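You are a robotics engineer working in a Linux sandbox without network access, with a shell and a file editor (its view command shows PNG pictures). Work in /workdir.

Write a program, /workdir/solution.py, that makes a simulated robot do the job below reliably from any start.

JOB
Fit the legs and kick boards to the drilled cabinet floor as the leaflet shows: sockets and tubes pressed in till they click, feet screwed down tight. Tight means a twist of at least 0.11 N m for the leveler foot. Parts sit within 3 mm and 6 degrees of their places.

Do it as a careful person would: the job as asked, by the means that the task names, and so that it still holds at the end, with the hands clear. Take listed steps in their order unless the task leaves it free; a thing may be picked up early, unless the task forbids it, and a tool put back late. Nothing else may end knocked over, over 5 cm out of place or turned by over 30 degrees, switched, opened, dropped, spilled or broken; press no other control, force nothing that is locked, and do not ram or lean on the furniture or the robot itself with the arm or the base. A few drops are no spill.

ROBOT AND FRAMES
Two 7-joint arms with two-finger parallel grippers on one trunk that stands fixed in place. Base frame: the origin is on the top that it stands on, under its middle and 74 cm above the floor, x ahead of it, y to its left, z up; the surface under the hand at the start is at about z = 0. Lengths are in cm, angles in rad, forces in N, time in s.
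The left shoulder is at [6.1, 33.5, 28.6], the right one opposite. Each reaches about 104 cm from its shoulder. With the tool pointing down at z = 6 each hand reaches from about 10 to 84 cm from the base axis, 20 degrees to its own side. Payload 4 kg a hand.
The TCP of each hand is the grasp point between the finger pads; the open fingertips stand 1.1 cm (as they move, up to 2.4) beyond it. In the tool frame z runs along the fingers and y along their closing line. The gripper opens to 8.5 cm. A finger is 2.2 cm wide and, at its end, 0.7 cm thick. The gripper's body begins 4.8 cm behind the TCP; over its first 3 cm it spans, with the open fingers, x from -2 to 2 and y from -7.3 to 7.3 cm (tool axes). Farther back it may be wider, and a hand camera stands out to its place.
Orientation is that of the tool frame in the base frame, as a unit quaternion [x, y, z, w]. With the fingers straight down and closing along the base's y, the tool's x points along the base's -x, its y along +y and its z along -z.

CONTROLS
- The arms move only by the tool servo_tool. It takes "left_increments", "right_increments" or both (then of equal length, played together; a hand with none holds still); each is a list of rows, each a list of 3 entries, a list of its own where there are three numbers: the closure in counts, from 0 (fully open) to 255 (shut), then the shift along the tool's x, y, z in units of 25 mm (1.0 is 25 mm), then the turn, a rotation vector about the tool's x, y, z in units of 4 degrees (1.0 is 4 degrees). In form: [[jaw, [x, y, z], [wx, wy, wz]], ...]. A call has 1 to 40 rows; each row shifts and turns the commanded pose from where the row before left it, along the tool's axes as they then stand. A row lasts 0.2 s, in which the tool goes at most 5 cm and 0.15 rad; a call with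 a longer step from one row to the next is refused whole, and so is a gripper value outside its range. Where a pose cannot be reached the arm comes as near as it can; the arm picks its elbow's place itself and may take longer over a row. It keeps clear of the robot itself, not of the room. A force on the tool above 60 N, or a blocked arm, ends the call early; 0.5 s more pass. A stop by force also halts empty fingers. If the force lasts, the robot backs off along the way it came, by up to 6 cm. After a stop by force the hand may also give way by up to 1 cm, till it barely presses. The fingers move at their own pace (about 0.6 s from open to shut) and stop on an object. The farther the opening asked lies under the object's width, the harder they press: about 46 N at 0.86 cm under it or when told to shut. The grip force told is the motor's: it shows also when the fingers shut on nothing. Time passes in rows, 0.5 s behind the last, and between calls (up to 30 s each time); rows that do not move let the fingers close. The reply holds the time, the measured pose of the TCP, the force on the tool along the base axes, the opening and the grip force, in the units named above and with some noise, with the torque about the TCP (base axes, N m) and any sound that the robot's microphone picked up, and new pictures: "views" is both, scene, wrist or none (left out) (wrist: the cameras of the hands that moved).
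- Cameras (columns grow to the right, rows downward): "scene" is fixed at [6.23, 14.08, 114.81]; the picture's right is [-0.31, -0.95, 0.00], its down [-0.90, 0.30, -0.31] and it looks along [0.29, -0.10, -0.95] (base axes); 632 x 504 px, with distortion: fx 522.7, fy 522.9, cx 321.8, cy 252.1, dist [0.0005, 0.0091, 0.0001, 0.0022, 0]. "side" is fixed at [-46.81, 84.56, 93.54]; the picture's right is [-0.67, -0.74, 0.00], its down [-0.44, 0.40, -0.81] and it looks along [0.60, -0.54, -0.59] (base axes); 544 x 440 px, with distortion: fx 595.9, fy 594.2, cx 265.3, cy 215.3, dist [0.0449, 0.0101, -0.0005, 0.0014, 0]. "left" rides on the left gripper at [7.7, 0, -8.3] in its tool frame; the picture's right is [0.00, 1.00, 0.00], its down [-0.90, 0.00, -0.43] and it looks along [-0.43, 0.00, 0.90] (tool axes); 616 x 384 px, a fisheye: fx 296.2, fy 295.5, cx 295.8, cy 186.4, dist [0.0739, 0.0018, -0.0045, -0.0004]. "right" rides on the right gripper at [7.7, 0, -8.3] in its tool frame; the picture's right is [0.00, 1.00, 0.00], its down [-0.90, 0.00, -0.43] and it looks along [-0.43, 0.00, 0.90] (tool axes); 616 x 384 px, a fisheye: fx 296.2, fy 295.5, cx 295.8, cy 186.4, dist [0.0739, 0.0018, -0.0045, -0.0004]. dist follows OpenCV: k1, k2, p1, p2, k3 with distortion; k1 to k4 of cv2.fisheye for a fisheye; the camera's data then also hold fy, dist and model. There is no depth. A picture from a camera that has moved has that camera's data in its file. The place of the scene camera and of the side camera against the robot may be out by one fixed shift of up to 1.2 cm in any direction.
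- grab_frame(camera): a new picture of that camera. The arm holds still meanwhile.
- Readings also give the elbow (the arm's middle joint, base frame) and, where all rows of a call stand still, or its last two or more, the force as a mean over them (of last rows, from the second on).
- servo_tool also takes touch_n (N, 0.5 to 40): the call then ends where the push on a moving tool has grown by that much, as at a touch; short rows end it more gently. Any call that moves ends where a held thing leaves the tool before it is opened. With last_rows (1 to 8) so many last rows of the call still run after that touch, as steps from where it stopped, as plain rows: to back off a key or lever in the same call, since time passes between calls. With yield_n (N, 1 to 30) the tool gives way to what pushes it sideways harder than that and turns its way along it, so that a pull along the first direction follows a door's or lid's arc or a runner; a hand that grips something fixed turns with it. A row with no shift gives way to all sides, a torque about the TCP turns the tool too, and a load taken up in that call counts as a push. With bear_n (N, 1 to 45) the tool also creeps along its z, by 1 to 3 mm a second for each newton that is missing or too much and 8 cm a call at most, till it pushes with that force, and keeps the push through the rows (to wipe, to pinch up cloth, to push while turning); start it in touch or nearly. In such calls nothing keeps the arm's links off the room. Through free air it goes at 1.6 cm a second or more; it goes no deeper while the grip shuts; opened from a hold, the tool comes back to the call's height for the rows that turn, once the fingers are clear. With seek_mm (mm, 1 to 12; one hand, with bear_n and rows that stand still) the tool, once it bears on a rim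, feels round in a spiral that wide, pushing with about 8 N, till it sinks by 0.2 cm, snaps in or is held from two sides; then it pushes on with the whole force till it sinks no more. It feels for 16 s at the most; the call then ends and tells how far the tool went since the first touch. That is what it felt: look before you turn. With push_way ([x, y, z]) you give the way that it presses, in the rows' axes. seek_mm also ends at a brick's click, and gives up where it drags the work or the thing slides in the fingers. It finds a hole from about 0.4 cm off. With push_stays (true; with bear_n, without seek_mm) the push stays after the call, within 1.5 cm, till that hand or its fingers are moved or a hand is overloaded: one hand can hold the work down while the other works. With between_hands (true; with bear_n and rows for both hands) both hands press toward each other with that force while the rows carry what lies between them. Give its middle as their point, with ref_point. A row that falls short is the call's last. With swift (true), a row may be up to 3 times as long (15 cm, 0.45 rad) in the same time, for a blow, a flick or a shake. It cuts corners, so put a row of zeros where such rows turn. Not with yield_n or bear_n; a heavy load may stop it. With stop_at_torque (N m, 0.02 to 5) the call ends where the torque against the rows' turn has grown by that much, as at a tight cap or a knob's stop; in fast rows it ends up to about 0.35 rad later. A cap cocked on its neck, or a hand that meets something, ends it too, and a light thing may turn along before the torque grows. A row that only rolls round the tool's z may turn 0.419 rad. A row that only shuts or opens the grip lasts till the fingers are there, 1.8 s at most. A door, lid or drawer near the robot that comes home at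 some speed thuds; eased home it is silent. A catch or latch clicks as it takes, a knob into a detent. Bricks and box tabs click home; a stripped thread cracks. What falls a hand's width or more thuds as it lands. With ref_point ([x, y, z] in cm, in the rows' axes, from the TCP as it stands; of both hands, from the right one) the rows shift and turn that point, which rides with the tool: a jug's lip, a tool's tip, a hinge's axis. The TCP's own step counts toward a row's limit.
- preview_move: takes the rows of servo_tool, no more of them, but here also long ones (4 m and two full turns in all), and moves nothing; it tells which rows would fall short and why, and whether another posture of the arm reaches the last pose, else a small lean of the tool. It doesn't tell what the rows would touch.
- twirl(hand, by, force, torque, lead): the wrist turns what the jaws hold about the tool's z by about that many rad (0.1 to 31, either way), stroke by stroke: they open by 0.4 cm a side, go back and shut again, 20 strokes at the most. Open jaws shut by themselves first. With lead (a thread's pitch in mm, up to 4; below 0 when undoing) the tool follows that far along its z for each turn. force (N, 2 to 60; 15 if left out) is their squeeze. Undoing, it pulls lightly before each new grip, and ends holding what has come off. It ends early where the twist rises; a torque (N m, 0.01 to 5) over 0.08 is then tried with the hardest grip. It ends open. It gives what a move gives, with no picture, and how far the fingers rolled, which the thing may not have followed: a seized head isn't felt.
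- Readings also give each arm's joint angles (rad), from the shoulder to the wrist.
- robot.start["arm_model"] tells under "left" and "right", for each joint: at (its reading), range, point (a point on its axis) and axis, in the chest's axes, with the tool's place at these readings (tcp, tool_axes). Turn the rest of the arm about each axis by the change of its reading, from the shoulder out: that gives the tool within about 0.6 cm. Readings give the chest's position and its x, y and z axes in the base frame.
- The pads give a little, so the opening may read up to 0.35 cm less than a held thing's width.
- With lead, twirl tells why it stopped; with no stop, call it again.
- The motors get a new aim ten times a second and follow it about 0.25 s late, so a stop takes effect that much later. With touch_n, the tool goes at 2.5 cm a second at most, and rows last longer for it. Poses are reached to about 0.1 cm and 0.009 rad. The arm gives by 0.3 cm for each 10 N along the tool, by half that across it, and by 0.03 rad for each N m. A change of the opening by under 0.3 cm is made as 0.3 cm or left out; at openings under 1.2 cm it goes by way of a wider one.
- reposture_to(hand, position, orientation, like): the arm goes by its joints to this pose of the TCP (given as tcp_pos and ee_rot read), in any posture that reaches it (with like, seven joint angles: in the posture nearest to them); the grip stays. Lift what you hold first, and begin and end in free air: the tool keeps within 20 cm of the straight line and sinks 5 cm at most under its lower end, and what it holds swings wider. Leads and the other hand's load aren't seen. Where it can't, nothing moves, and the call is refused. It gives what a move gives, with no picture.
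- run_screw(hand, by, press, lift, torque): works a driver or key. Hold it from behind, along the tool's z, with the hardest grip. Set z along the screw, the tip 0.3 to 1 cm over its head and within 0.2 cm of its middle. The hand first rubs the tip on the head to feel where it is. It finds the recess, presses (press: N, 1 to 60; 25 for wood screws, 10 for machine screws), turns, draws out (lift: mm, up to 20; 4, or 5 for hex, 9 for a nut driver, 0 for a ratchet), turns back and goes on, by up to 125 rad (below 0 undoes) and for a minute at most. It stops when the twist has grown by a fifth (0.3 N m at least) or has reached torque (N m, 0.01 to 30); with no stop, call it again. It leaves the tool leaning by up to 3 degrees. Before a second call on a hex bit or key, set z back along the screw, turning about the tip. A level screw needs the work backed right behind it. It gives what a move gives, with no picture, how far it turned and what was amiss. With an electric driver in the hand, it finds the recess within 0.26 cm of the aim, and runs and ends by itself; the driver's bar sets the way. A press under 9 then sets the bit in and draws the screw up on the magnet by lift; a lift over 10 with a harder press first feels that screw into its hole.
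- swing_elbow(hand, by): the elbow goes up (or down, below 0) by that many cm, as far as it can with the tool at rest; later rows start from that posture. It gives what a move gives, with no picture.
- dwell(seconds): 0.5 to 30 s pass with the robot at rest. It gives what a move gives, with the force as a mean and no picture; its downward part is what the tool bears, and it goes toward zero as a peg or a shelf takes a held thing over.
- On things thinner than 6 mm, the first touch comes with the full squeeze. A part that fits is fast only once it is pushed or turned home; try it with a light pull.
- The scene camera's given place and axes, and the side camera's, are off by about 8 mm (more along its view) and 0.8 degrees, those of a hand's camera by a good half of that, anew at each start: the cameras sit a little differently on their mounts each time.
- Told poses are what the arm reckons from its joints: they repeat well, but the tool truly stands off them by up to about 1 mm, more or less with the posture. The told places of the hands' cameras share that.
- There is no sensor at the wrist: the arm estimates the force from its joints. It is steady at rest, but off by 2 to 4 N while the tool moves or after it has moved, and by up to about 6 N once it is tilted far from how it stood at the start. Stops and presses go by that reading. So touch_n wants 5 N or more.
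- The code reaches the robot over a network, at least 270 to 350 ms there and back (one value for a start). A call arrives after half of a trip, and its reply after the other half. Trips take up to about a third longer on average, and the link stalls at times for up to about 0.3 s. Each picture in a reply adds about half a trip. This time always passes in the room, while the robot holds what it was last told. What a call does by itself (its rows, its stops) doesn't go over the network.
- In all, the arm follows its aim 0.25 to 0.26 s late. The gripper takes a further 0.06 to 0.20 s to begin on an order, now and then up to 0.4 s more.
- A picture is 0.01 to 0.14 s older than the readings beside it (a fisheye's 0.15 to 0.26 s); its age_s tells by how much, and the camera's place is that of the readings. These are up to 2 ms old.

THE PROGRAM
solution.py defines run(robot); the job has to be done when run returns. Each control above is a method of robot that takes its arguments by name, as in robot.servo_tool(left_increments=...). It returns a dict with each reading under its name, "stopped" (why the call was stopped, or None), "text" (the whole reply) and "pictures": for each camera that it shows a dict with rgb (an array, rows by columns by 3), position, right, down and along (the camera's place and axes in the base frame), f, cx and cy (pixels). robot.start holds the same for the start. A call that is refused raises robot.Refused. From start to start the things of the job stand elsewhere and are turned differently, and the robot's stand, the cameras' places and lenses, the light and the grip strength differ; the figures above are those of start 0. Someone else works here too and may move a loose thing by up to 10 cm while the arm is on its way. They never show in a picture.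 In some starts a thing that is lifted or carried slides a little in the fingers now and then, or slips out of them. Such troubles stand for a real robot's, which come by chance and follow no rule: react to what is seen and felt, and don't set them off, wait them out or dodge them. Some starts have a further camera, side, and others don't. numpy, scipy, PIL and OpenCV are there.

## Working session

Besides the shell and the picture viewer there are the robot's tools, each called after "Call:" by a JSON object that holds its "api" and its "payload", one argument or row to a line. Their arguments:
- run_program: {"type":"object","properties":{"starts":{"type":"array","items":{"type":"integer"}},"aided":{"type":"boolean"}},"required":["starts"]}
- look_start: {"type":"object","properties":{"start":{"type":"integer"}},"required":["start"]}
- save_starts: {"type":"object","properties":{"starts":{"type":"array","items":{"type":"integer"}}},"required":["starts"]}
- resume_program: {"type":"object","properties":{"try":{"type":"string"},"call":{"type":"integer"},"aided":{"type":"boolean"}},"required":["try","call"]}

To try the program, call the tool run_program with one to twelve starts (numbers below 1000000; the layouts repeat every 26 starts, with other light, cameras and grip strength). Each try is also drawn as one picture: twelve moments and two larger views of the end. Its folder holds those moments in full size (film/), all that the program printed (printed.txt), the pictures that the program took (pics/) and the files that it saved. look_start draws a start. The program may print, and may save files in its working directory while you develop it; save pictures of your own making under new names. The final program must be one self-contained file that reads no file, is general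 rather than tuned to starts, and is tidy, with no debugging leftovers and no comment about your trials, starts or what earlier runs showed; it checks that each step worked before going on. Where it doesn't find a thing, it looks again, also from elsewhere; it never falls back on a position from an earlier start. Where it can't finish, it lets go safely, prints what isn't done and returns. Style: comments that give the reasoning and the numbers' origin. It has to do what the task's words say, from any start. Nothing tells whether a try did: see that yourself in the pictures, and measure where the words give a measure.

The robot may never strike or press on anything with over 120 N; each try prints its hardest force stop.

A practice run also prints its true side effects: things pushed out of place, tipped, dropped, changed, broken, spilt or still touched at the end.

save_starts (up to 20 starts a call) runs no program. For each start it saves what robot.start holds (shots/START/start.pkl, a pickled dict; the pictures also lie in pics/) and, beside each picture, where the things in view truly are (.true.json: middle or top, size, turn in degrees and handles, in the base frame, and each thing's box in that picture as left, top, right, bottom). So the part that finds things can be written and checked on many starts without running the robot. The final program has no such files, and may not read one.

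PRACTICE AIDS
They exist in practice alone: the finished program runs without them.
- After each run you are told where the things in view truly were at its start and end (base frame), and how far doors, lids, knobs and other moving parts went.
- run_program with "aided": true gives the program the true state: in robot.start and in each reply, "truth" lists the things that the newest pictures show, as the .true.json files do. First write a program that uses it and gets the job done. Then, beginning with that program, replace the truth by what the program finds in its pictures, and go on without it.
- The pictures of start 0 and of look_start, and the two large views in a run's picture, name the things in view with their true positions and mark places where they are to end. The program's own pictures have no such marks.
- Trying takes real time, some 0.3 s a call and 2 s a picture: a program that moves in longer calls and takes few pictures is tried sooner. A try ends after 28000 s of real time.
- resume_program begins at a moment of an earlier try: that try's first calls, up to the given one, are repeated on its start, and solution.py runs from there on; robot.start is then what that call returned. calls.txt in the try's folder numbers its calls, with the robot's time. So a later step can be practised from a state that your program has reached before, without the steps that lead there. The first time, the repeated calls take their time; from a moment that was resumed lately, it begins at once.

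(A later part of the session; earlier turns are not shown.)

```bash
cd /workdir && cat src/p2_*.py src/p4_*.py
```

```text
# ======================================================================== the robot's geometry

FULL_OPENING = 8.5
DOWN = turn(Y, math.pi)              # fingers down, the camera on the side of -x
# The hand camera in the tool frame: x to the picture's right, y down it, z along the view.
CAMERA = shift([7.7, 0, -8.3]) @ turn(Y, -math.asin(0.43)) @ turn(Z, math.pi / 2)


def tip_reach(opening):
    """How far the fingertips stand beyond the TCP: they swing on 5.67 cm links (fitted to touches)."""
    return math.sqrt(5.67 ** 2 - (max(opening, 1.1) / 2 - 0.55) ** 2) - 3.2


def pad_balls(opening):
    """The finger pads (2.2 x 0.7 x 3.8 cm) in the tool frame, as rows of x, y, z, radius."""
    y, tip = opening / 2, tip_reach(opening)
    one = [(x, y + 0.35, tip - back, 0.35) for x in (-0.75, 0, 0.75) for back in (0.35, 1.1, 2.0, 3.0)]
    one += [(x, y + out, tip, 0) for x in (-1.1, 1.1) for out in (0, 0.7)]
    return np.vstack([one, np.multiply(one, [1, -1, 1, 1])])


def body_balls(opening):
    """The rest of the hand likewise: links, palm, hand camera and the wrist's sensor housing."""
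    y, tip = opening / 2, tip_reach(opening)
    knuckle, root = np.array([y + 2.2, tip - 5.0]), np.array([5.2 + y / 4, -8.4])
    hinge, pivot = np.array([y + 0.7, tip - 4.6]), np.array([1.3, -7.6])
    one = [(0, y + 0.65, tip - 2.6, 0.7)]
    one += [(x, y + 1.1, tip - 3.8, 0.9) for x in (-0.5, 0.5)]
    one += [(x, *(knuckle + s * (root - knuckle)), 1.1) for x in (-0.5, 0.5) for s in (0, 0.35, 0.7, 1)]
    one += [(x, *(hinge + s * (pivot - hinge)), 1.0) for x in (-1, 1) for s in (0, 0.4, 0.8)]
    one += [(0, 2.0, -8.6, 2.6), (0, 4.2, -8.8, 1.7), (6.2, 2.8, -18.2, 2.2)]
    middle = [(0, 0, -10.8, 4.0), (0, 0, -14, 4.2), (5, 0, -11.5, 1.8), (8.2, 0, -9.4, 3.0),
              (6.2, 0, -18.2, 2.4)]
    return np.vstack([one, np.multiply(one, [1, -1, 1, 1]), middle])


class Chain:
    """One arm's kinematics, from the model that the robot tells."""

    def __init__(self, start, side):
        model, chest = start["arm_model"][side], np.array(start["chest position"])
        self.limits = np.array(model["range"])
        self.axes, self.points = unit(np.array(model["axis"])), np.array(model["point"]) + chest
        self.tool = shift(np.array(model["tcp"]) + chest)
        self.tool[:3, :3] = Rotation.from_matrix(np.transpose(model["tool_axes"])).as_matrix()
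        # Refer all to zero readings, where the arm stands straight up with axes along z and y.
        self.tool, self.points, self.axes = self.forward(-np.array(model["at"]))
        self.signs = np.sign(self.axes.sum(1))

    def forward(self, q):
        """The tool's pose, and a point and the axis of each joint."""
        q = np.asarray(q, float)
        link = np.tile(np.eye(4), q.shape[:-1] + (1, 1))
        points, axes = [], []
        for i, (point, axis) in enumerate(zip(self.points, self.axes)):
            points.append(link[..., :3, :3] @ point + place(link))
            axes.append(link[..., :3, :3] @ axis)
            link = link @ turn(axis, q[..., i])
            link[..., :3, 3] = points[-1] - link[..., :3, :3] @ point
        return link @ self.tool, np.stack(points, -2), np.stack(axes, -2)

    def follow(self, q, pose, steps=3):
        """Joints for a nearby pose by the least change, as the robot's servo finds them."""
        for _ in range(steps):
            tool, points, axes = self.forward(q)
            lever = np.cross(axes, place(tool)[..., None, :] - points)
            rows = np.concatenate([lever / 30, axes], -1)      # 30 cm count as much as 1 rad
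            off = pose[..., :3, :3] @ np.swapaxes(tool[..., :3, :3], -1, -2)
            spin = (off - np.swapaxes(off, -1, -2))[..., [2, 0, 1], [1, 2, 0]] / 2
            error = np.concatenate([(place(pose) - place(tool)) / 30, spin], -1)[..., None]
            q = q + (rows @ np.linalg.solve(np.swapaxes(rows, -1, -2) @ rows + 1e-3 * np.eye(6), error))[..., 0]
        return q

    def postures(self, poses):
        """Joints (n x 14 x 7) for n tool poses: seven leans of the elbow, the wrist bent either way.

        The closed form is that of a ball shoulder and a ball wrist; NaN where there is none.
        """
        upper, fore = self.points[3, 2] - self.points[1, 2], self.points[5, 2] - self.points[3, 2]
        shoulder = np.array([*self.points[0, :2], self.points[1, 2]])
        aside = self.points[2, 1] - self.points[0, 1], self.points[4, 1] - self.points[2, 1]
        wrist = (place(poses) - (self.tool[2, 3] - self.points[5, 2]) * poses[:, :3, 2] - shoulder)[:, None]
        q3 = np.array([0, -0.5, 0.5, -1.0, 1.0, -1.5, 1.5]) + 0 * wrist[..., 0]
        sideways = 0.0
        with np.errstate(invalid="ignore"):
            for _ in range(3):      # the links' small side offsets, by iteration
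                square = (wrist ** 2).sum(-1) - aside[1] ** 2 - 2 * aside[0] * sideways + aside[0] ** 2
                q4 = np.arccos((square - upper ** 2 - fore ** 2) / (2 * upper * fore)) + 0 * q3
                sideways = fore * np.sin(q4) * np.sin(q3) + aside[1] * np.cos(q3) + aside[0]
            ahead = fore * np.sin(q4) * np.cos(q3) - aside[1] * np.sin(q3)
            out = np.sqrt(wrist[..., 0] ** 2 + wrist[..., 1] ** 2 - sideways ** 2)
            q1 = np.arctan2(wrist[..., 1], wrist[..., 0]) - np.arctan2(sideways, out)
            q2 = np.arctan2(out, wrist[..., 2]) - np.arctan2(ahead, upper + fore * np.cos(q4))
            arm = turn(Z, q1) @ turn(Y, q2) @ turn(Z, q3) @ turn(Y, q4)
            rest = np.swapaxes(arm[..., :3, :3], -1, -2) @ poses[:, None, :3, :3] @ self.tool[:3, :3].T
            q5, q6 = np.arctan2(rest[..., 1, 2], rest[..., 0, 2]), np.arccos(rest[..., 2, 2])
            q7 = np.arctan2(rest[..., 2, 1], -rest[..., 2, 0])
            q = np.concatenate([np.stack([q1, q2, q3, q4, q5, q6, q7], -1),
                                np.stack([q1, q2, q3, q4, q5 + math.pi, -q6, q7 + math.pi], -1)], 1)
            return (q * self.signs + math.pi) % (2 * math.pi) - math.pi

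    def room(self, q):
        """How far the joint nearest to its end is from it."""
        return np.minimum(q - self.limits[:, 0], self.limits[:, 1] - q).min(-1)

    # Balls along the links, as shares of the way from one joint's point to another's.
    LINKS = np.array([(1, 3, 0, 7.0), (1, 3, 0.2, 6.3), (1, 3, 0.4, 5.3), (1, 3, 0.6, 5.3), (1, 3, 0.8, 6.3),
                      (3, 5, 0, 7.0), (3, 5, 0.22, 5.8), (3, 5, 0.44, 4.6), (3, 5, 0.63, 4.6),
                      (3, 5, 0.82, 5.2), (5, 6, 0, 5.8), (5, 6, 0.3, 5.0), (5, 6, 0.58, 4.3),
                      (5, 6, 0.82, 4.3)])

    def link_balls(self, q):
        """Middles and radii of the balls that cover the arm from the shoulder to the hand."""
        points = self.forward(q)[1]
        a, b = points[..., self.LINKS[:, 0].astype(int), :], points[..., self.LINKS[:, 1].astype(int), :]
        return a + self.LINKS[:, 2:3] * (b - a), self.LINKS[:, 3]



# ======================================================================== moving an arm

class Setback(Exception):
    """A step went otherwise than planned; the job looks again and tries anew."""


class NoWay(Setback):
    """A move has not been begun: there is no room for it, or the robot has refused it."""


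ELBOW_ROOM = 0.12                    # joints are planned this far from their ends
WAY_GAP = 2.5                        # free moves keep this far from all that is known
TOUCH = 6                            # the force reading is off by up to 4 N while the tool moves


class Arm:
    """One arm: its readings, its moves, and the ways that it can take between solids."""

    def __init__(self, robot, side):
        self.robot, self.side, self.chain = robot, side, Chain(robot.start, side)
        self.mount = np.eye(4)       # the camera's true pose in the frame of its told one
        self.opening = FULL_OPENING  # as last asked for
        self.load = None             # the thing in the fingers ...
        self.hold = None             # ... and its pose in the tool frame
        self.clicks = 0              # how many clicks have been heard in its moves
        self.dice = np.random.default_rng(0)
        # Parked, the hand hangs 43 cm up and well out to its own side.
        self.parked = np.array([0.9 if side == "left" else -0.9, -0.1, 0, 1.55, 0, 1.6, 0]) * self.chain.signs
        self.read(robot.start)
        self.aim = self.tool

    # ---------------------------------------------------------------- calls to the robot

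    def read(self, reply):
        self.tool = shift(reply[f"{self.side}_tcp_pos"])
        self.tool[:3, :3] = Rotation.from_quat(reply[f"{self.side}_ee_rot"]).as_matrix()
        self.q = np.array(reply[f"{self.side}_joint angles"])
        self.width = reply[f"{self.side}_gripper_width"]
        self.stopped, self.rolled = reply.get("stopped") or "", reply.get("fingers rolled", 0.0)
        self.clicks += any(line.startswith("heard") and "snap" in line for line in reply.get("text", "").splitlines())
        if self.load:
            self.load.pose = self.tool @ self.hold

    def call(self, control, aim, **arguments):
        """Run a control that is meant to end at the aim.

        Rows add to the commanded pose, which the tool follows to 0.1 cm; after a stop or a push
        the robot goes on from where the tool stands.
        """
        try:
            self.read(getattr(self.robot, control)(**arguments))
        except self.robot.Refused as refusal:
            raise NoWay(f"the {self.side} arm refuses a move: {refusal}") from None
        distance, angle = apart(aim, self.tool)
        self.aim = aim if not self.stopped and distance < 0.25 and angle < 0.02 else self.tool
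        if self.load and (self.width < 0.6 or "left the tool" in self.stopped):
            kind, self.load.lost, self.load = self.load.kind, True, None
            raise Setback(f"a {kind} has slipped out of the fingers")
        if self.stopped and control != "twirl" and "as much as was asked" not in self.stopped:
            raise Setback(self.stopped)

    def rows(self, steps, **options):
        """Play steps (poses, each in the frame of the one before) with the opening last asked for."""
        jaw = round(255 * (1 - self.opening / FULL_OPENING))
        for first in range(0, len(steps), 40):
            aim, rows = self.aim, []
            for step in steps[first:first + 40]:
                aim = aim @ step
                rows.append([jaw, (place(step) / 2.5).tolist(),
                             (Rotation.from_matrix(step[:3, :3]).as_rotvec() / (4 * DEG)).tolist()])
            self.call("servo_tool", aim, **{f"{self.side}_increments": rows}, **options)
            if self.stopped:
                break

    def line(self, goal, pace=2.5, **options):
        """Go straight to a pose, by `pace` cm a row; false if a touch that was asked for stopped the tool."""
        for _ in range(2):           # the first move after a hard push falls up to 2.4 cm short
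            distance, angle = apart(self.aim, goal)
            count = max(1, math.ceil(distance / pace), math.ceil(angle / 0.12))
            poses = [between(self.aim, goal, i / count) for i in range(count + 1)]
            self.rows([inv(a) @ b for a, b in zip(poses, poses[1:])], **options)
            if self.stopped or apart(self.tool, goal)[0] < 0.3:
                return not self.stopped
        if apart(self.tool, goal)[0] > 0.6:
            raise Setback(f"the {self.side} arm falls short of a pose")
        return True

    def exactly(self, goal):
        """Go through free air to a pose, and once more where the servo leaves more over than it mostly does."""
        free = self.line(goal, 0.5, touch_n=TOUCH + 6)
        distance, angle = apart(self.tool, goal)
        if free and (distance > 0.12 or angle > 0.012):
            free = self.line(goal @ inv(self.tool) @ self.aim, touch_n=TOUCH + 6)
        if not free:
            raise Setback(f"the {self.side} hand has met something")

    def rise(self, by, pace=2.0, **options):
        return self.line(shift(by * Z) @ self.aim, pace, **options)

    def bear(self, force, rows, **options):
        """Push straight down with a force, for so many rows."""
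        self.rows([np.eye(4)] * rows, bear_n=force, push_way=(-self.tool[2, :3]).tolist(), **options)
        self.aim = self.tool

    def fingers(self, opening):
        self.opening = opening
        self.rows([np.eye(4)])

    def twirl(self, by, torque):
        """Screw what is between the fingers down; true if the twist has risen to the torque."""
        self.call("twirl", self.tool, hand=self.side, by=by, torque=torque, lead=10 * PITCH)
        self.aim, self.opening = self.tool, self.width
        return "twist" in self.stopped

    def repose(self, q):
        """Go by the joints, in two legs where the robot would refuse the whole way or has done so.

        It wants the tool near the straight line, and finds no posture where the wrist is straight.
        """
        postures = np.linspace(self.q, q, 15)
        way = place(self.chain.forward(postures)[0])
        along = unit(way[-1] - way[0])
        aside = way - way[0] - np.clip((way - way[0]) @ along, 0, length(way[-1] - way[0]))[:, None] * along
        if length(aside).max() < 16 and way[:, 2].min() > min(way[0, 2], way[-1, 2]) - 3.5:
            goal = self.chain.forward(q)[0]
            try:
                self.call("reposture_to", goal, hand=self.side, position=place(goal).tolist(),
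                          orientation=Rotation.from_matrix(goal[:3, :3]).as_quat().tolist(), like=q.tolist())
                return
            except NoWay:
                if np.abs(q - self.q).max() < 0.4:
                    raise
        self.repose(max(postures[[7, 5, 9, 3, 11]], key=lambda middle: min(abs(middle[5]), 0.3)))
        self.repose(q)

    # ---------------------------------------------------------------- room for the arm

    def hand_balls(self, opening=None):
        opening = self.width if opening is None else opening
        return np.vstack([pad_balls(opening), body_balls(opening)])

    def balls(self):
        """Middles and radii of the balls that cover the whole arm as it stands."""
        (links, radii), hand = self.chain.link_balls(self.q), self.hand_balls()
        return np.vstack([links, carry(self.tool, hand[:, :3])]), np.concatenate([radii, hand[:, 3]])

    def solids(self, q):
        """The arm in a posture, as an obstacle to the other one."""
        (links, radii), hand, tool = self.chain.link_balls(q), body_balls(FULL_OPENING), self.chain.forward(q)[0]
        middles, radii = np.vstack([links, carry(tool, hand[:, :3])]), np.concatenate([radii, hand[:, 3]])
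        tip = place(tool @ shift([0, 0, -3]))
        return [Solid(shift(middle), np.full(3, radius), True)
                for middle, radius in [*zip(middles[radii > 2.9], radii[radii > 2.9]), (tip, 7.5)]]

    def link_gaps(self, q, solids):
        """The links' gap from the solids, the table and, from the elbow on, the arm's own column."""
        middles, radii = self.chain.link_balls(q)
        return np.minimum.reduce([gaps(middles[:, 2:], radii[2:], solids),
                                  gaps(middles[:, 5:], radii[5:], COLUMNS[self.side]),
                                  (middles[..., 2] - radii).min(1)])

    def hand_gaps(self, tools, hand, solids):
        """The gap of balls that ride with the tool from the solids, the table and the arm's column."""
        middles = carry(tools, hand[:, :3])
        return np.minimum(gaps(middles, hand[:, 3], solids + COLUMNS[self.side] + [self.shoulder()]),
                          (middles[..., 2] - hand[:, 3]).min(1))

    def shoulder(self):
        return Solid(shift([*self.chain.points[0, :2], 30]), np.array([7.0, 7.0, 7.0]), True)

    def postures(self, tools, solids, start=None):
        """For each tool pose the best joints and their cost (infinite where there are none).

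        Dear are: a long way from `start`, a joint near its end, a straight wrist or elbow (where
        the joints race), a wrist bent backward (the way there leads through the straight one),
        a leaning elbow, and links close to something.
        """
        q = self.chain.postures(tools)
        with np.errstate(invalid="ignore"):
            room, bend = self.chain.room(q), np.minimum(np.abs(q[..., 5]), q[..., 3])
            way = np.abs(q - (self.q if start is None else start)) * [1, 1, 1, 1, 1, 1, 0.5]
            cost = (0.4 * way.max(-1) + 3 * np.maximum(0.4 - room, 0) + 4 * np.maximum(0.6 - bend, 0)
                    + 2.5 * (q[..., 5] < 0) + 0.3 * np.abs(q[..., 2]))
            cost = np.where((room > ELBOW_ROOM) & (bend > 0.25), cost, np.inf)
        some = np.isfinite(cost)
        if some.any():
            gap = self.link_gaps(q[some], solids)
            cost[some] += np.where(gap > 1.0, 0.5 * (3 - gap), np.inf)
        rows, best = np.arange(len(q)), cost.argmin(1)
        return q[rows, best], cost[rows, best]

    def track(self, q, goal, solids):
        """The joints after a straight move of the tool from posture q, or None if it is not to be made."""
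        start = self.chain.forward(q)[0]
        distance, angle = apart(start, goal)
        way = [q]
        for share in np.linspace(0, 1, 2 + int(distance / 2 + angle / 0.1))[1:]:
            way.append(self.chain.follow(way[-1], between(start, goal, share)))
        way = np.array(way)
        if (apart(self.chain.forward(way[-1])[0], goal)[0] < 0.05 and self.chain.room(way).min() > 0.05
                and np.abs(np.diff(way, axis=0)).max() < 0.35 and self.link_gaps(way, solids).min() > 0.5):
            return way[-1]
        return None

    def route(self, goal, solids):
        """Corners of a free way through joint space from here to the goal posture, or None."""
        ways = (self.draw_route(goal, solids, spread) for spread in (0.3, 0.45, 0.2, 0.6))
        return next((way for way in ways if way is not None), None)

    def draw_route(self, goal, solids, spread):
        """One search for such a way.

        The corners are drawn from the two ends lifted straight up and from random postures between
        them; the shortest chain is checked leg by leg until one is free.
        """
        hand = self.hand_balls()
        if self.load:
            hand = np.vstack([hand, np.c_[carry(self.hold, balls(self.load.kind)),
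                                          np.zeros(len(balls(self.load.kind)))]])

        def gap(q):
            tools = self.chain.forward(q)[0]
            lowest = (carry(tools, hand[:, :3])[..., 2] - hand[:, 3]).min(1)
            return np.minimum(self.link_gaps(q, solids), self.hand_gaps(tools, hand, solids)), lowest

        nodes = [self.q, goal]
        for q in (self.q, goal):
            for _ in range(4):
                q = self.chain.follow(q, shift([0, 0, 6]) @ self.chain.forward(q)[0], 5)
                nodes.append(q)
        share = self.dice.random((80, 1))
        nodes += list(nodes[3] + share * (nodes[7] - nodes[3]) + self.dice.normal(0, spread, (80, 7)))
        nodes = np.array(nodes)
        clear, lowest = gap(nodes)
        # Ends that are near something excuse a way as near; low flat things are flown over in any case.
        least, floor = min(WAY_GAP, *(clear[:2] - 0.3)), min(10, *(lowest[:2] - 1))
        good = (clear > least) & (lowest > floor) & (self.chain.room(nodes) > 0.05) & (np.abs(nodes[:, 5]) > 0.25)
        good[:2] = True
        nodes = nodes[good]
        swing = np.abs(nodes[:, None] - nodes).max(-1)
        # A halt costs as much as 0.4 rad. A load is best carried low, where a fall does it no harm.
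        cost = swing + 0.4 + (0.02 * (lowest[good, None] + lowest[good]) if self.load else 0)
        checked = set()
        for _ in range(150):
            total, before = dijkstra(cost, indices=1, return_predecessors=True)
            if not np.isfinite(total[0]):
                break
            way = [0]
            while way[-1] != 1:
                way.append(before[way[-1]])
            for a, b in zip(way, way[1:]):
                if (a, b) not in checked:
                    clear, lowest = gap(np.linspace(nodes[a], nodes[b], 3 + int(swing[a, b] / 0.025)))
                    if clear.min() < least or lowest.min() < floor:
                        cost[a, b] = cost[b, a] = np.inf
                        break
                    checked.add((a, b))
            else:
                return nodes[way[1:]]
        return None

    def travel(self, goal, solids):
        """Take a free way to the goal posture."""
        way = self.route(goal, solids)
        if way is None:
            raise NoWay(f"the {self.side} arm finds no free way")
        for q in way:
            self.repose(q)
```

```bash
cd /workdir && cat src/p5_*.py
```

```text
# ======================================================================== choosing grips

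# A grip: tool poses in the part's frame (all round the axis for a round part), the part's width
# there, what speaks against it, and whether it is firm and upright enough to fit the part with.
Grip = collections.namedtuple("Grip", "tools width cost fits")
Stand = collections.namedtuple("Stand", "cost tool q opening")      # one of those poses as an arm can take it
Plan = collections.namedtuple("Plan", "cost arm part grip pick goal put")
LIFT = 7.0                           # parts are approached from, and lifted to, this far above
PICK_PLAYS, PUT_PLAYS = (2.6, 1.4, 0.8), (1.4, 0.8)     # how much wider than a part the fingers open
AROUND = np.arange(0, 360, 15)


def grip(point, width, spins, pitch, bite, cost, fits=True, aside=0.0):
    """Fingers round a point of the part, pitched by degrees, their tips `bite` cm past the point."""
    tool = turn(Y, pitch * DEG) @ DOWN @ shift([aside, 0, bite - tip_reach(width)])
    return Grip(shift(point) @ turn(Z, np.multiply(spins, DEG)) @ tool, width, cost, fits)


@functools.cache
def grips(kind):
    """The ways to hold a kind, the best first. The steep ones serve to right a part that has fallen over."""
    both, found = (-1, 1), []
    if kind == "socket":             # by the collar, the fingertips just short of the flange; else by the flange
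        found.append(grip([0, 0, 2.9], 3.75, AROUND, 0, 1.05, 0))
        found += [grip([0, 0, 3.3], 3.75, AROUND, s * pitch, 0.9, 0.5 + pitch / 40, pitch < 40)
                  for pitch in (10, 20, 35, 50, 65, 80) for s in both]
        found += [grip([0, 0, 1.4], 5.6, AROUND, s * pitch, 0.7, 3, False) for pitch in (135, 160) for s in both]
    elif kind == "foot":             # by the pad's rim; in the rack the tips cannot go under it
        found += [grip([0, 0, 2.7], 4.78, AROUND, 0, bite, 1.1 - bite) for bite in (1.1, 0.65)]
        found += [grip([0, 0, 2.7], 4.78, AROUND, s * pitch, 0.4, 1 + pitch / 40) for pitch in (10, 20, 35) for s in both]
        found += [grip([0, 0, 2.7], 4.78, AROUND, 0, 0.4, 3, False, 0.7 * s) for s in both]
        found += [grip([0, 0, 2.5], 4.78, AROUND, s * pitch, 0.6, 2.5, pitch < 60) for pitch in (50, 70) for s in both]
        found += [grip([0, 0, 2.2], 4.78, AROUND, s * pitch, 0.25, 3, False) for pitch in (135, 155) for s in both]
    elif kind == "tube":
        found += [grip([0, 0, 6.6], 2.8, AROUND, pitch, 1.5, abs(pitch) / 40) for pitch in (0, -25, 25)]
        # Lying, its axis is 1.4 over the table, and a fingertip's corner may go 1.15 under the axis.
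        for pitch, s, z, under in itertools.product(range(45, 136, 15), both, (5.4, 7.6, 1.8), (1.15, 0.6)):
            bite = (under - 1.1 * abs(math.cos(pitch * DEG))) / math.sin(pitch * DEG)
            cost, fits = 0.5 + abs(z - 5.4) / 3 + 2 * (1.15 - under), pitch <= 60 and z > 5 and under > 1
            found.append(grip([0, 0, z], 2.8, AROUND, s * pitch, bite, cost, fits))
    elif kind == "connector":        # by its top, best with the camera before a channel
        found += [grip([0.4, 0.4, z], 2.58, [spin], pitch, 1.2, abs(pitch) / 40 + z - 8.4 + 0.5 * (spin < 180))
                  for spin in (0, 90, 180, 270) for pitch in (0, -20, 20, -40, 40) for z in (8.4, 8.8)]
        found += [grip([0.4, 0.4, z], 2.58, [spin], s * pitch, bite, 2 + (z - 6) / 4, False) for z in (6, 7.8)
                  for spin in (0, 90, 180, 270) for s in both for pitch, bite in ((45, 0.3), (60, 0.55), (90, 1.0))]
    else:                            # boards: across the upper edge, best over the middle; else by a clip
        found += [grip([x, 0, 7.0], 1.2, [spin], pitch, bite, abs(pitch) / 40 + abs(x) / 4 + 1.6 - bite)
                  for spin in (0, 180) for x in (0, -3, 3, -6, 6) for pitch in (0, -20, 20, -40, 40)
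                  for bite in (1.6, 0.0)]
        along, low, high = CLIPS[kind]
        found += [grip([x, CLIP_OUT, (low + high) / 2], 3.6, [90 * s], s * pitch, 0.9, 5, False)
                  for x in along for s in both for pitch in (35, 50, 65)]
    return sorted(found, key=lambda way: way.cost)


def held(arm):
    """The grip that an arm has on its load."""
    return Grip(turn(Z, AROUND[:None if arm.load.kind in ROUND else 1] * DEG) @ inv(arm.hold), arm.width, 0, True)


def levelled(thing):
    """A thing's pose; a round one is turned about its axis till its y lies level."""
    up = thing.pose[2, :2]
    if thing.kind not in ROUND or length(up) < 0.01:
        return thing.pose
    return thing.pose @ turn(Z, math.atan2(up[1], up[0]))


def away(tools):
    """The way by which a hand comes and leaves: as nearly straight up as the plane of its pads allows."""
    across = tools[..., :3, 1]
    return unit(Z - across * across[..., 2:])


def stand(arm, grip, thing, solids, plays, start=None):
    """The best way for an arm to stand in a grip at a thing, or None.

    The hand must get there from above with its fingers open by one of the plays, the first for choice.
    """
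    tools = levelled(thing) @ grip.tools
    tools = tools[(tools[:, 2, 2] < -0.3) & (np.abs(tools[:, 2, 1]) < (0.55 if thing.kind in ROUND else 0.8))]
    near = [solid for solid in solids if solid.distance(thing.middle()[None])[0] < 30]
    if len(tools):
        tools = tools[arm.hand_gaps(tools, pad_balls(grip.width), near) > 0.1]
    if not len(tools):
        return None
    ways = (shift(np.multiply.outer([0, 1.5, 3, 5, LIFT], away(tools))) @ tools).reshape(-1, 4, 4)

    def gap(hand, solids):
        return arm.hand_gaps(ways, hand, solids).reshape(5, -1).min(0)

    cost, openings = np.full((2, len(tools)), np.inf)
    itself = [] if arm.load else thing.solids()
    for i, opening in enumerate(np.minimum(grip.width + np.array(plays), FULL_OPENING)):
        if np.isinf(cost).any():
            body = gap(body_balls(opening), near)
            free = (np.isinf(cost) & (body > 0.25) & (gap(pad_balls(opening + 0.2), near) > 0.1)
                    & (gap(arm.hand_balls(opening), itself) > 0))
            cost[free], openings[free] = 0.5 * i + 0.6 * np.maximum(1.8 - body[free], 0), opening
    tools, cost, openings = (values[np.isfinite(cost)] for values in (tools, cost, openings))
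    if not len(tools):
        return None
    q, posture_cost = arm.postures(tools, solids, start)
    cost += posture_cost + 1.5 * (1 + tools[:, 2, 2]) + 4 * np.abs(tools[:, 2, 1])      # best upright and level
    for tool in thing.tried:         # a stand that has failed, or its mirror image, would fail again
        cost += 3 * ((length(place(tools) - place(tool)) < 1.5) & (np.abs(tools[:, :3, 1] @ tool[:3, 1]) > 0.9)
                     & (tools[:, :3, 2] @ tool[:3, 2] > 0.98))
    for i in np.argsort(cost)[:3]:
        if np.isfinite(cost[i]) and arm.track(q[i], shift(LIFT * away(tools[i])) @ tools[i], solids) is not None:
            return Stand(cost[i], tools[i], q[i], openings[i])
    return None


class Planner:
    """Finds the arm and the grip that bring a part to a goal, while all else stays as it is."""

    def __init__(self, arms, solids):
        """solids(arm, part) gives what is in an arm's way besides that part."""
        self.arms, self.solids, self.stands = arms, functools.cache(solids), {}

    def stand(self, arm, way, thing, part, plays):
        key = arm, id(way), thing, part, plays
        if key not in self.stands:
            self.stands[key] = stand(arm, way, thing, self.solids(arm, part), plays)
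        return self.stands[key]

    def best(self, part, start, goals, fitting):
        """The best plan that takes the part from a start to one of the goals (all things of its kind)."""
        best = None
        for way in grips(part.kind):
            if best and best.cost < way.cost + 2:       # picking and putting hardly ever cost less
                break
            for arm in self.arms if way.fits or not fitting else ():
                pick = self.stand(arm, way, start, part, PICK_PLAYS)
                for goal in goals if pick else ():
                    put = self.stand(arm, way, goal, part, PUT_PLAYS)
                    if put and (not best or way.cost + pick.cost + put.cost < best.cost):
                        best = Plan(way.cost + pick.cost + put.cost, arm, part, way, pick, goal, put)
        return best

    def smoothed(self, plan):
        """The plan with its two postures as much alike as may be, so that the load swings little."""
        solids = self.solids(plan.arm, plan.part)
        put = stand(plan.arm, plan.grip, plan.goal, solids, PUT_PLAYS, plan.pick.q) or plan.put
        pick = stand(plan.arm, plan.grip, plan.part, solids, PICK_PLAYS, put.q) or plan.pick
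        return plan._replace(pick=pick, put=put)

    def direct(self, parts, seats):
        """The best plan that fits one of the parts in one of the seats, or None."""
        return cheapest(self.best(part, part, seats, True) for part in parts)

    def staged(self, part, seats, spots, later=None):
        """The best plan that sets a part down on one of the spots, so that a later planner can fit it from there.

        Failing that, a part that has fallen over is at least turned toward upright.
        """
        kind, others, found, partly = part.kind, self.solids(self.arms[0], part), [], []
        for tilt in RESTS[kind]:
            for spot in spots:
                for pose in spun(shift(spot) @ resting(kind, tilt), kind, 8 if tilt % 180 or kind not in ROUND else 1):
                    goal = Thing(kind, pose)
                    clear = gaps(goal.points()[None, goal.points()[:, 2] > spot[2] + 1], 0, others)[0] > 0.9
                    first = clear and self.best(part, part, [goal], False)
                    second = first and (later or self).best(part, goal, seats, True)
                    if second:
                        found.append(first._replace(cost=first.cost + second.cost))
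                    elif first and goal.tilt() < part.tilt() - 30:
                        partly.append(first._replace(cost=first.cost + goal.tilt() / 20))
                if len(found) > 2:
                    break
            if found:
                break
        return cheapest(found or partly)

    def shoved(self, part, on_table):
        """The best plan that slides a part, with shut fingertips, to where a hand can grip it.

        That frees a tube that lies between the racks. Long things are pushed along their axes only.
        """
        points, others, found = part.points(), self.solids(self.arms[0], part), []
        lying = part.kind in END_OVER and abs(part.tilt() - 90) < 30
        for bearing in math.atan2(*part.pose[1::-1, 2]) + np.arange(0, 360, 180 if lying else 45) * DEG:
            way, goals = turn(Z, bearing)[:3, 0], []
            for far in np.arange(1, 28):
                goal = Thing(part.kind, shift(far * way) @ part.pose)
                if not on_table(goal.middle()) or gaps(goal.points()[None] + 0.3 * Z, 0, others)[0] < -0.25:
                    break
                taken = far % 3 == 0 and self.best(part, goal, [goal], False)
                goals += [(taken.cost + far / (6 if lying else 3), far, goal)] if taken else []
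            behind = part.middle() - (((part.middle() - points) @ way).max() + 1.9) * way
            for pitch, high, arm in itertools.product((0, -20, 20, -40, 40), (0.4, 1.9), self.arms) if goals else ():
                tips = [*behind[:2], part.lowest() + high + 1.1 * math.sin(abs(pitch) * DEG)]
                poke = grip(tips, 0, bearing / DEG + AROUND[::2], pitch, 0, high + abs(pitch) / 40)
                for tool in poke.tools:
                    pick = stand(arm, poke._replace(tools=inv(levelled(part)) @ tool[None]), part, self.solids(arm, part), (0,))
                    for cost, far, goal in sorted(goals, key=lambda option: option[0])[:3] if pick else ():
                        tools = shift(np.outer(np.linspace(0, far + 1, far), way)) @ tool
                        if (arm.hand_gaps(tools, arm.hand_balls(0), self.solids(arm, part)).min() > 0.15
                                and arm.track(pick.q, tools[-1], self.solids(arm, part)) is not None):
                            found.append(Plan(cost + poke.cost + pick.cost, arm, part, poke, pick, goal, None))
                            break
        return cheapest(found)


def cheapest(plans):
    return min(filter(None, plans), key=lambda plan: plan.cost, default=None)
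```

```bash
cd /workdir && cat src/p6_*.py
```

```text
# ======================================================================== keeping track of the bench

def camera_on(point, bearing, slant, distance):
    """A camera that looks at a point, leaning toward the bearing by `slant` degrees (below 0: away)."""
    return (flat(*point[:2], bearing, point[2]) @ turn(Y, -slant * DEG) @ turn(X, math.pi)
            @ turn(Z, math.pi / 2) @ shift([0, 0, -distance]))


class Bench:
    """What is where, as the hand cameras have seen it."""

    def __init__(self, robot):
        self.robot = robot
        self.arms = [Arm(robot, "left"), Arm(robot, "right")]
        self.floor, self.racks, self.leaflet, self.parts = None, None, None, []
        # What is in the way but has no model. At first that is all up to the leaflet's height.
        self.blocks = [box(22, 120, -120, 120, 0, 29)]
        self.misses = []             # parts that were not there when a hand came for them
        self.focus = None            # the thing last worked on

    def other(self, arm):
        return self.arms[arm is self.arms[0]]

    def fitted(self, kind=None):
        return [part for part in self.parts if part.seat is not None and kind in (None, part.kind)]

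    def loose(self, kind):
        return [part for part in self.parts if part.seat is None and part.kind == kind]

    def seats(self, kind):
        """The free seats of a kind, as things in the poses in which they are let go."""
        free = [seat for seat in SEATS[kind] if not any(part.seat is seat for part in self.parts)]
        return [Thing(kind, self.floor.pose @ seat @ shift(PROUD.get(kind, 0) * Z), seat) for seat in free]

    def inland(self, points):
        """How far points lie inside the table's edge."""
        local = (points[..., None, :2] - place(self.racks.pose)[:2]) @ self.racks.pose[:2, :2] - TABLE
        along = unit(np.roll(TABLE, -1, 0) - TABLE)
        return (along[:, 0] * local[..., 1] - along[:, 1] * local[..., 0]).min(-1)

    def things(self, *but):
        return [thing for thing in (self.floor, self.racks, self.leaflet, *self.parts) if thing and thing not in but]

    def obstacles(self, arm, part=None, parked=False):
        other = self.other(arm)
        return (POST + COLUMNS[other.side] + other.solids(other.parked if parked else other.q)
                + self.blocks + solids_of(self.things(part, arm.load)))

    def cover(self, *but):
        return hiding(self.things(*but))

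    def park(self, arm):
        if np.abs(arm.q - arm.parked).max() > 0.2:
            arm.travel(arm.parked, self.obstacles(arm))

    def go(self, arm, q):
        self.park(self.other(arm))
        arm.travel(q, self.obstacles(arm))

    # ---------------------------------------------------------------- looking

    def look(self, arm):
        return View(self.robot.grab_frame(camera=arm.side)["pictures"][arm.side], arm, self.arms)

    def look_from(self, arms, cameras):
        """A list with a picture from the handiest of the camera poses (the first for choice), if any can be had."""
        tools, ways = np.array(cameras) @ inv(CAMERA), []
        for arm in arms:
            solids = self.obstacles(arm, parked=True)
            q, cost = arm.postures(tools, solids)
            cost[arm.hand_gaps(tools, arm.hand_balls(), solids) < 2] = np.inf
            ways += [(cost[i] + i / len(cost), arm, q[i]) for i in np.flatnonzero(np.isfinite(cost))]
        for _, arm, q in sorted(ways, key=lambda way: way[0])[:3]:
            with contextlib.suppress(NoWay):
                self.go(arm, q)
                return [self.look(arm)]
        return []

    def sweep(self, arm, astray=0):
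        """Four pictures from 45 cm that cover an arm's half of the bench; `astray` cm off the usual places."""
        side, views = 1 if arm.side == "left" else -1, []
        for x, y, bearing in ((27, 54, 150), (38, 42, 10), (42, 12, -30), (16, 12, -110)):
            eye = [x, side * y, 45] + astray * arm.dice.uniform([-1, -1, -1], [1, 1, 0])
            views += self.look_from([arm], [camera_on(eye, side * (bearing + more) * DEG, slant, 0)
                                            for slant in (0, 10) for more in (0, -20, 20)])
        return views

    def look_over(self, point):
        """Two pictures of a place on the table from 38 cm, with the hand turned differently."""
        views = []
        for bearing in (0, 120):
            views += self.look_from(self.arms, [camera_on(point * [1, 1, 0], (bearing + more) * DEG, slant, 38)
                                                for slant in (0, -15, 15) for more in (0, 30, -30, 180, 210, 150)])
        return views

    def circle(self, arm):
        """Three pictures of the floor with the hand turned differently, which tell how its camera sits."""
        middle, views = place(self.floor.pose @ shift([0, 0, FLOOR_TOP])), []
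        bearing = math.atan2(*(middle - arm.chain.points[0])[1::-1])
        for aside in (-75, 0, 75):
            views += self.look_from([arm], [camera_on(middle, bearing + (aside + more) * DEG, 0, 32) @ shift([0, 3, 0])
                                            for more in (0, 15, -15, 30, -30)])
        return views

    def survey(self):
        """Look over the whole bench, calibrate both hand cameras on the floor, and find everything."""
        for arm in self.arms:        # up and back first: the hands may start just over the leaflet
            back = unit((arm.chain.points[0] - place(arm.tool)) * [1, 1, 0])
            with contextlib.suppress(Setback):
                arm.line(shift(6 * back + max(0, 35 - arm.tool[2, 3]) * Z) @ arm.tool, 4)
        views = []
        for astray in (0, 8, 8, 8):
            views += self.sweep(self.arms[1], astray) + self.sweep(self.arms[0], astray)
            if self.find_floor(views) and self.find_furniture(views):
                break
        else:
            raise Setback("the cabinet floor, the racks and the leaflet are not all to be seen")
        views += self.circle(self.arms[0]) + self.circle(self.arms[1])
        self.find_floor(views)
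        self.find_furniture(views)
        for fallen in (False, True):
            self.find_parts(views, fallen)

    def find_floor(self, views):
        """Find the cabinet floor wherever it lies, if it shows; its front is the side with the blue label."""
        mounts, found = {arm: arm.mount for arm in self.arms}, []
        for pose in guesses("floor", np.eye(4), np.arange(0, 180, 5) * DEG, views, [], 2):
            floor = Thing("floor", pose)
            for reach in (14, 5):
                score = fit(floor, views, [], [2, 2, 0, 0, 0, 0.1], reach=reach, mounts=self.arms)
            found.append((score, floor, [arm.mount for arm in self.arms]))
            for arm in self.arms:
                arm.mount = mounts[arm]
        score, floor, mounts = max(found, key=lambda find: find[0], default=(0, None, None))
        if score < (0.3 if self.fitted() else 0.4):
            return False
        for arm, mount in zip(self.arms, mounts):
            arm.mount = mount
        self.floor = self.floor or Thing("floor", floor.pose)

        def likeness(pose):
            self.move_floor(pose)
            label = carry(pose, [(x, y, FLOOR_TOP) for x in range(-2, 6) for y in (-8, -7, -6, -5)])
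            return (shade(label, views, [], lambda view: view.tint("label"))
                    + support([edges(part, view, self.cover(part), 3) for part in self.fitted() for view in views]))

        self.move_floor(max(spun(floor.pose, "floor", 2), key=likeness))
        return True

    def find_furniture(self, views):
        """Find the racks, which tell where the table is, and the leaflet on it; true if both show."""
        def find(kind, yaws, flips, where):
            things = [Thing(kind, pose) for guess in guesses(kind, np.eye(4), yaws * DEG, views, [], 3, where)
                      for pose in spun(guess, kind, flips)]
            for thing, reach in itertools.product(things, (14, 6)):
                thing.score = fit(thing, views, [], [3, 3, 0, 0, 0, 0.15], reach=reach)
            return max((thing for thing in things if thing.score > 0.45), key=lambda thing: thing.score, default=None)

        self.racks = find("racks", np.arange(0, 180, 5), 2, True) or self.racks
        if self.racks:
            yaws = heading(self.racks.pose) / DEG % 360 + np.arange(-30, 31, 5)
            self.leaflet = find("leaflet", yaws, 1, self.inland(CELLS) > 5) or self.leaflet
        if self.leaflet:
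            self.blocks = [solid.moved(self.racks.pose) for solid in FIXTURES]
        return bool(self.leaflet)

    def doubt(self, thing):
        """What speaks against a find: that a hand has looked there in vain before."""
        return 0.15 * sum(miss.kind == thing.kind and length(miss.middle() - thing.middle()) < 2 for miss in self.misses)

    def find_parts(self, views, fallen):
        """Find the parts that are not known yet, on the table but not behind the leaflet; gives them."""
        behind = carry(inv(self.leaflet.pose), np.dstack([CELLS, 0 * CELLS[..., 0]]))
        where, fresh = (self.inland(CELLS) > 0) & ((behind[..., 0] < 0) | (np.abs(behind[..., 1]) > 21)), []
        for kinds in (BOARDS, ("connector", *ROUND)):
            wanted = [kind for kind in kinds for _ in range(len(self.seats(kind)) - len(self.loose(kind)))]
            seats = [seat for kind in kinds for seat in self.seats(kind) if self.focus and kind == self.focus.kind]
            found = search(wanted, views, self.things(), where, fallen, seats, self.doubt) if wanted else []
            self.parts += found
            fresh += found
        for part, view in itertools.product(fresh, views):
            if part.kind == "tube" and unit(place(view.pose) - part.middle()) @ part.pose[:3, 2] > 0.7:
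                self.read_ends(part, view)
        return fresh

    def follow_floor(self, views):
        """Find the floor, with what is fitted to it, near where it was; true if it is there.

        The fit is free to take up the arm's own error, so that it holds for this hand as it stands.
        """
        floor, riders = self.floor, self.fitted()
        known = flat(*place(floor.pose)[:2], heading(floor.pose))
        found = [(0.45, known)]      # right fits score 0.63 to 0.88, partly right ones up to 0.52
        for reach, spread in ((8, 0.3), (20, 1.5), (45, 3.0)):
            self.move_floor(known)
            found.append((fit(floor, views, self.cover(floor, *riders), [spread, spread, 0.1, 0.003, 0.003, spread / 25],
                              reach=reach, riders=riders), floor.pose))
            if found[-1][0] > 0.62:
                break
        floor.score, pose = max(found, key=lambda find: find[0])
        self.move_floor(pose)
        return pose is not known

    def check_floor(self, arm):
        """Take a picture from where a hand stands, by which the floor is found anew."""
        view = self.look(arm)
        if not self.follow_floor([view]):
            self.focus, self.floor.lost = self.floor, True
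            raise Setback("the cabinet floor is not where it was")
        return view

    def move_floor(self, pose):
        change = pose @ inv(self.floor.pose)
        for thing in (self.floor, *self.fitted()):
            thing.pose = change @ thing.pose

    def shown(self, thing, views):
        """Those of the views that would show most of a thing where it is thought to be."""
        points, cover = thing.points(), self.cover(thing, *self.fitted())
        return [view for view in best_views(thing, views, cover)
                if view.shows(points, cover).mean() > 0.7 and length(place(view.pose) - thing.middle()) < 60]

    def review(self, point):
        """Look again at a place, and over the whole bench if something is missing or doubtful then."""
        for arm in self.arms:
            if not arm.load and arm.width < 5:      # shut fingers hide the middle of the picture
                arm.fingers(5.5)
        views, fresh = self.look_over(point), []
        for wider in (False, True):
            if wider:
                views += self.sweep(self.arms[1], 8) + self.sweep(self.arms[0], 8)
            if self.shown(self.floor, views) or self.floor.lost:
                self.floor.lost = not self.follow_floor(views) and not self.find_floor(views)
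            self.parts = [part for part in self.parts if part not in fresh]
            for part in [part for part in self.parts if part.seat is None]:
                seen = self.shown(part, views)
                if len(seen) > 1 and all(arm.load is not part for arm in self.arms) and not self.refit_part(part, seen):
                    self.parts.remove(part)
            fresh = self.find_parts(views, True)
            if (not self.floor.lost and len(self.parts) == sum(map(len, SEATS.values()))
                    and all(part.score - self.doubt(part) > 0.42 for part in fresh)):
                break
        if self.floor.lost:
            raise Setback("the cabinet floor is not to be seen")
        for part in fresh:           # a part that has slipped at its seat may have dropped into it
            for seat in self.seats(part.kind):
                if length((part.middle() - seat.middle()) * [1, 1, 0.15]) < 0.6 and part.tilt() < 10:
                    part.seat = seat.seat

    def over_seat(self, part, views):
        """How far a fitted part stands over its seat; None if it is not there."""
        seat, cover, found = self.floor.pose @ part.seat, self.cover(part), []
        play = 0.04 if part.kind in ROUND else 0.1
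        for up in np.arange(0, PROUD.get(part.kind, 0.6) + 0.1, 0.6):
            part.pose = shift(up * Z) @ seat
            spread = [play, play, 0.3, 0.01, 0.01, 0.1 if part.kind == "connector" else 0.02]
            found.append((fit(part, views, cover, spread), part.pose))
        part.score, part.pose = max(found, key=lambda find: find[0])
        return part.pose[2, 3] - seat[2, 3] if part.score > LIKELY else None

    def refit_part(self, part, views):
        """Find a loose part near where it was, in pictures from close by; true if it is there."""
        cover = self.cover(part)
        found = resolve(settle(part.kind, [part.pose], views, cover, 8), views, cover, True, 8)
        part.score = found.score
        if found.score < LIKELY:
            return False
        part.pose = found.pose
        if part.kind == "tube":
            self.read_ends(part, views[0])
        return True

    def expect(self, part, views):
        """Refit a loose part that a hand has come for."""
        if not self.refit_part(part, views):
            self.misses.append(part)
            part.lost = True
            raise Setback(f"a {part.kind} is not where it was")

    def read_ends(self, tube, view):
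        """Add what a picture tells of which end of a tube is open; its pose has that end at the top.

        Seen at a slant, a bore darkens by 0.16 or more from its far lip toward the eye, whatever the
        light; the closed end by 0.04 at most.
        """
        ring, cover = turn(Z, np.arange(12) * math.pi / 6)[:, :3, 0], self.cover(tube)
        for sign, shown in ((1, tube.pose), (-1, tube.pose @ END_OVER["tube"])):
            eye = carry(inv(shown), [place(view.pose)])[0] - 9.1 * Z
            end = shown @ flat(0, 0, math.atan2(eye[1], eye[0]), 9.1)
            if (unit(eye)[2] > 0.45 and view.shows(carry(end, 1.1 * ring), cover).mean() > 0.9
                    and shade(carry(end, 0.9 * ring), [view], [], lambda view: view.tint("table")) < 0.05):
                light = [shade(carry(end, [(x, y, 0) for y in (-0.3, 0, 0.3)]), [view], [], lambda view: view.light)
                         for x in (0.6, 0.3, 0, -0.3, -0.6, -0.8, -1.0)]
                tube.bore += sign * (22 / length(eye)) ** 2 * np.clip(max(light[3:]) - min(light[:3]) - 0.12, -0.12, 0.4)
        if tube.bore < 0:
            tube.pose, tube.bore = tube.pose @ END_OVER["tube"], -tube.bore

    def check_ends(self, tube):
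        """Look at the ends of a tube, as far as a hand camera gets to see them, till they are known."""
        ring = turn(Z, np.arange(8) * math.pi / 4)[:, :3, 0]
        for ends, turns in (((1, 0), (0, -20, 20, -35, 35)), ((1,), (20, -20, 0, 35, -35)), ((0,), (-20, 20, 0, -35, 35))):
            if tube.bore >= 0.2:
                return
            self.focus, cover, cameras = tube, self.cover(tube) + POST, []
            for slant, more, distance, end in itertools.product((50, 40, 33), turns, (22, 30, 17), ends):
                out = tube.pose[:3, 2] * (2 * end - 1)
                rim = carry(tube.pose, 1.2 * ring + 9.1 * end * Z)
                camera = camera_on(rim.mean(0), math.atan2(out[1], out[0]) + more * DEG, -slant, distance)
                if -camera[:3, 2] @ out > 0.5 and not any(solid.hides(place(camera), rim).any() for solid in cover):
                    cameras.append(camera)
            views = self.look_from(self.arms, cameras) if cameras else []
            if views:
                self.expect(tube, views)
        tube.bore = max(tube.bore, 0.2)              # go by the best guess: the wrong end will not click
```

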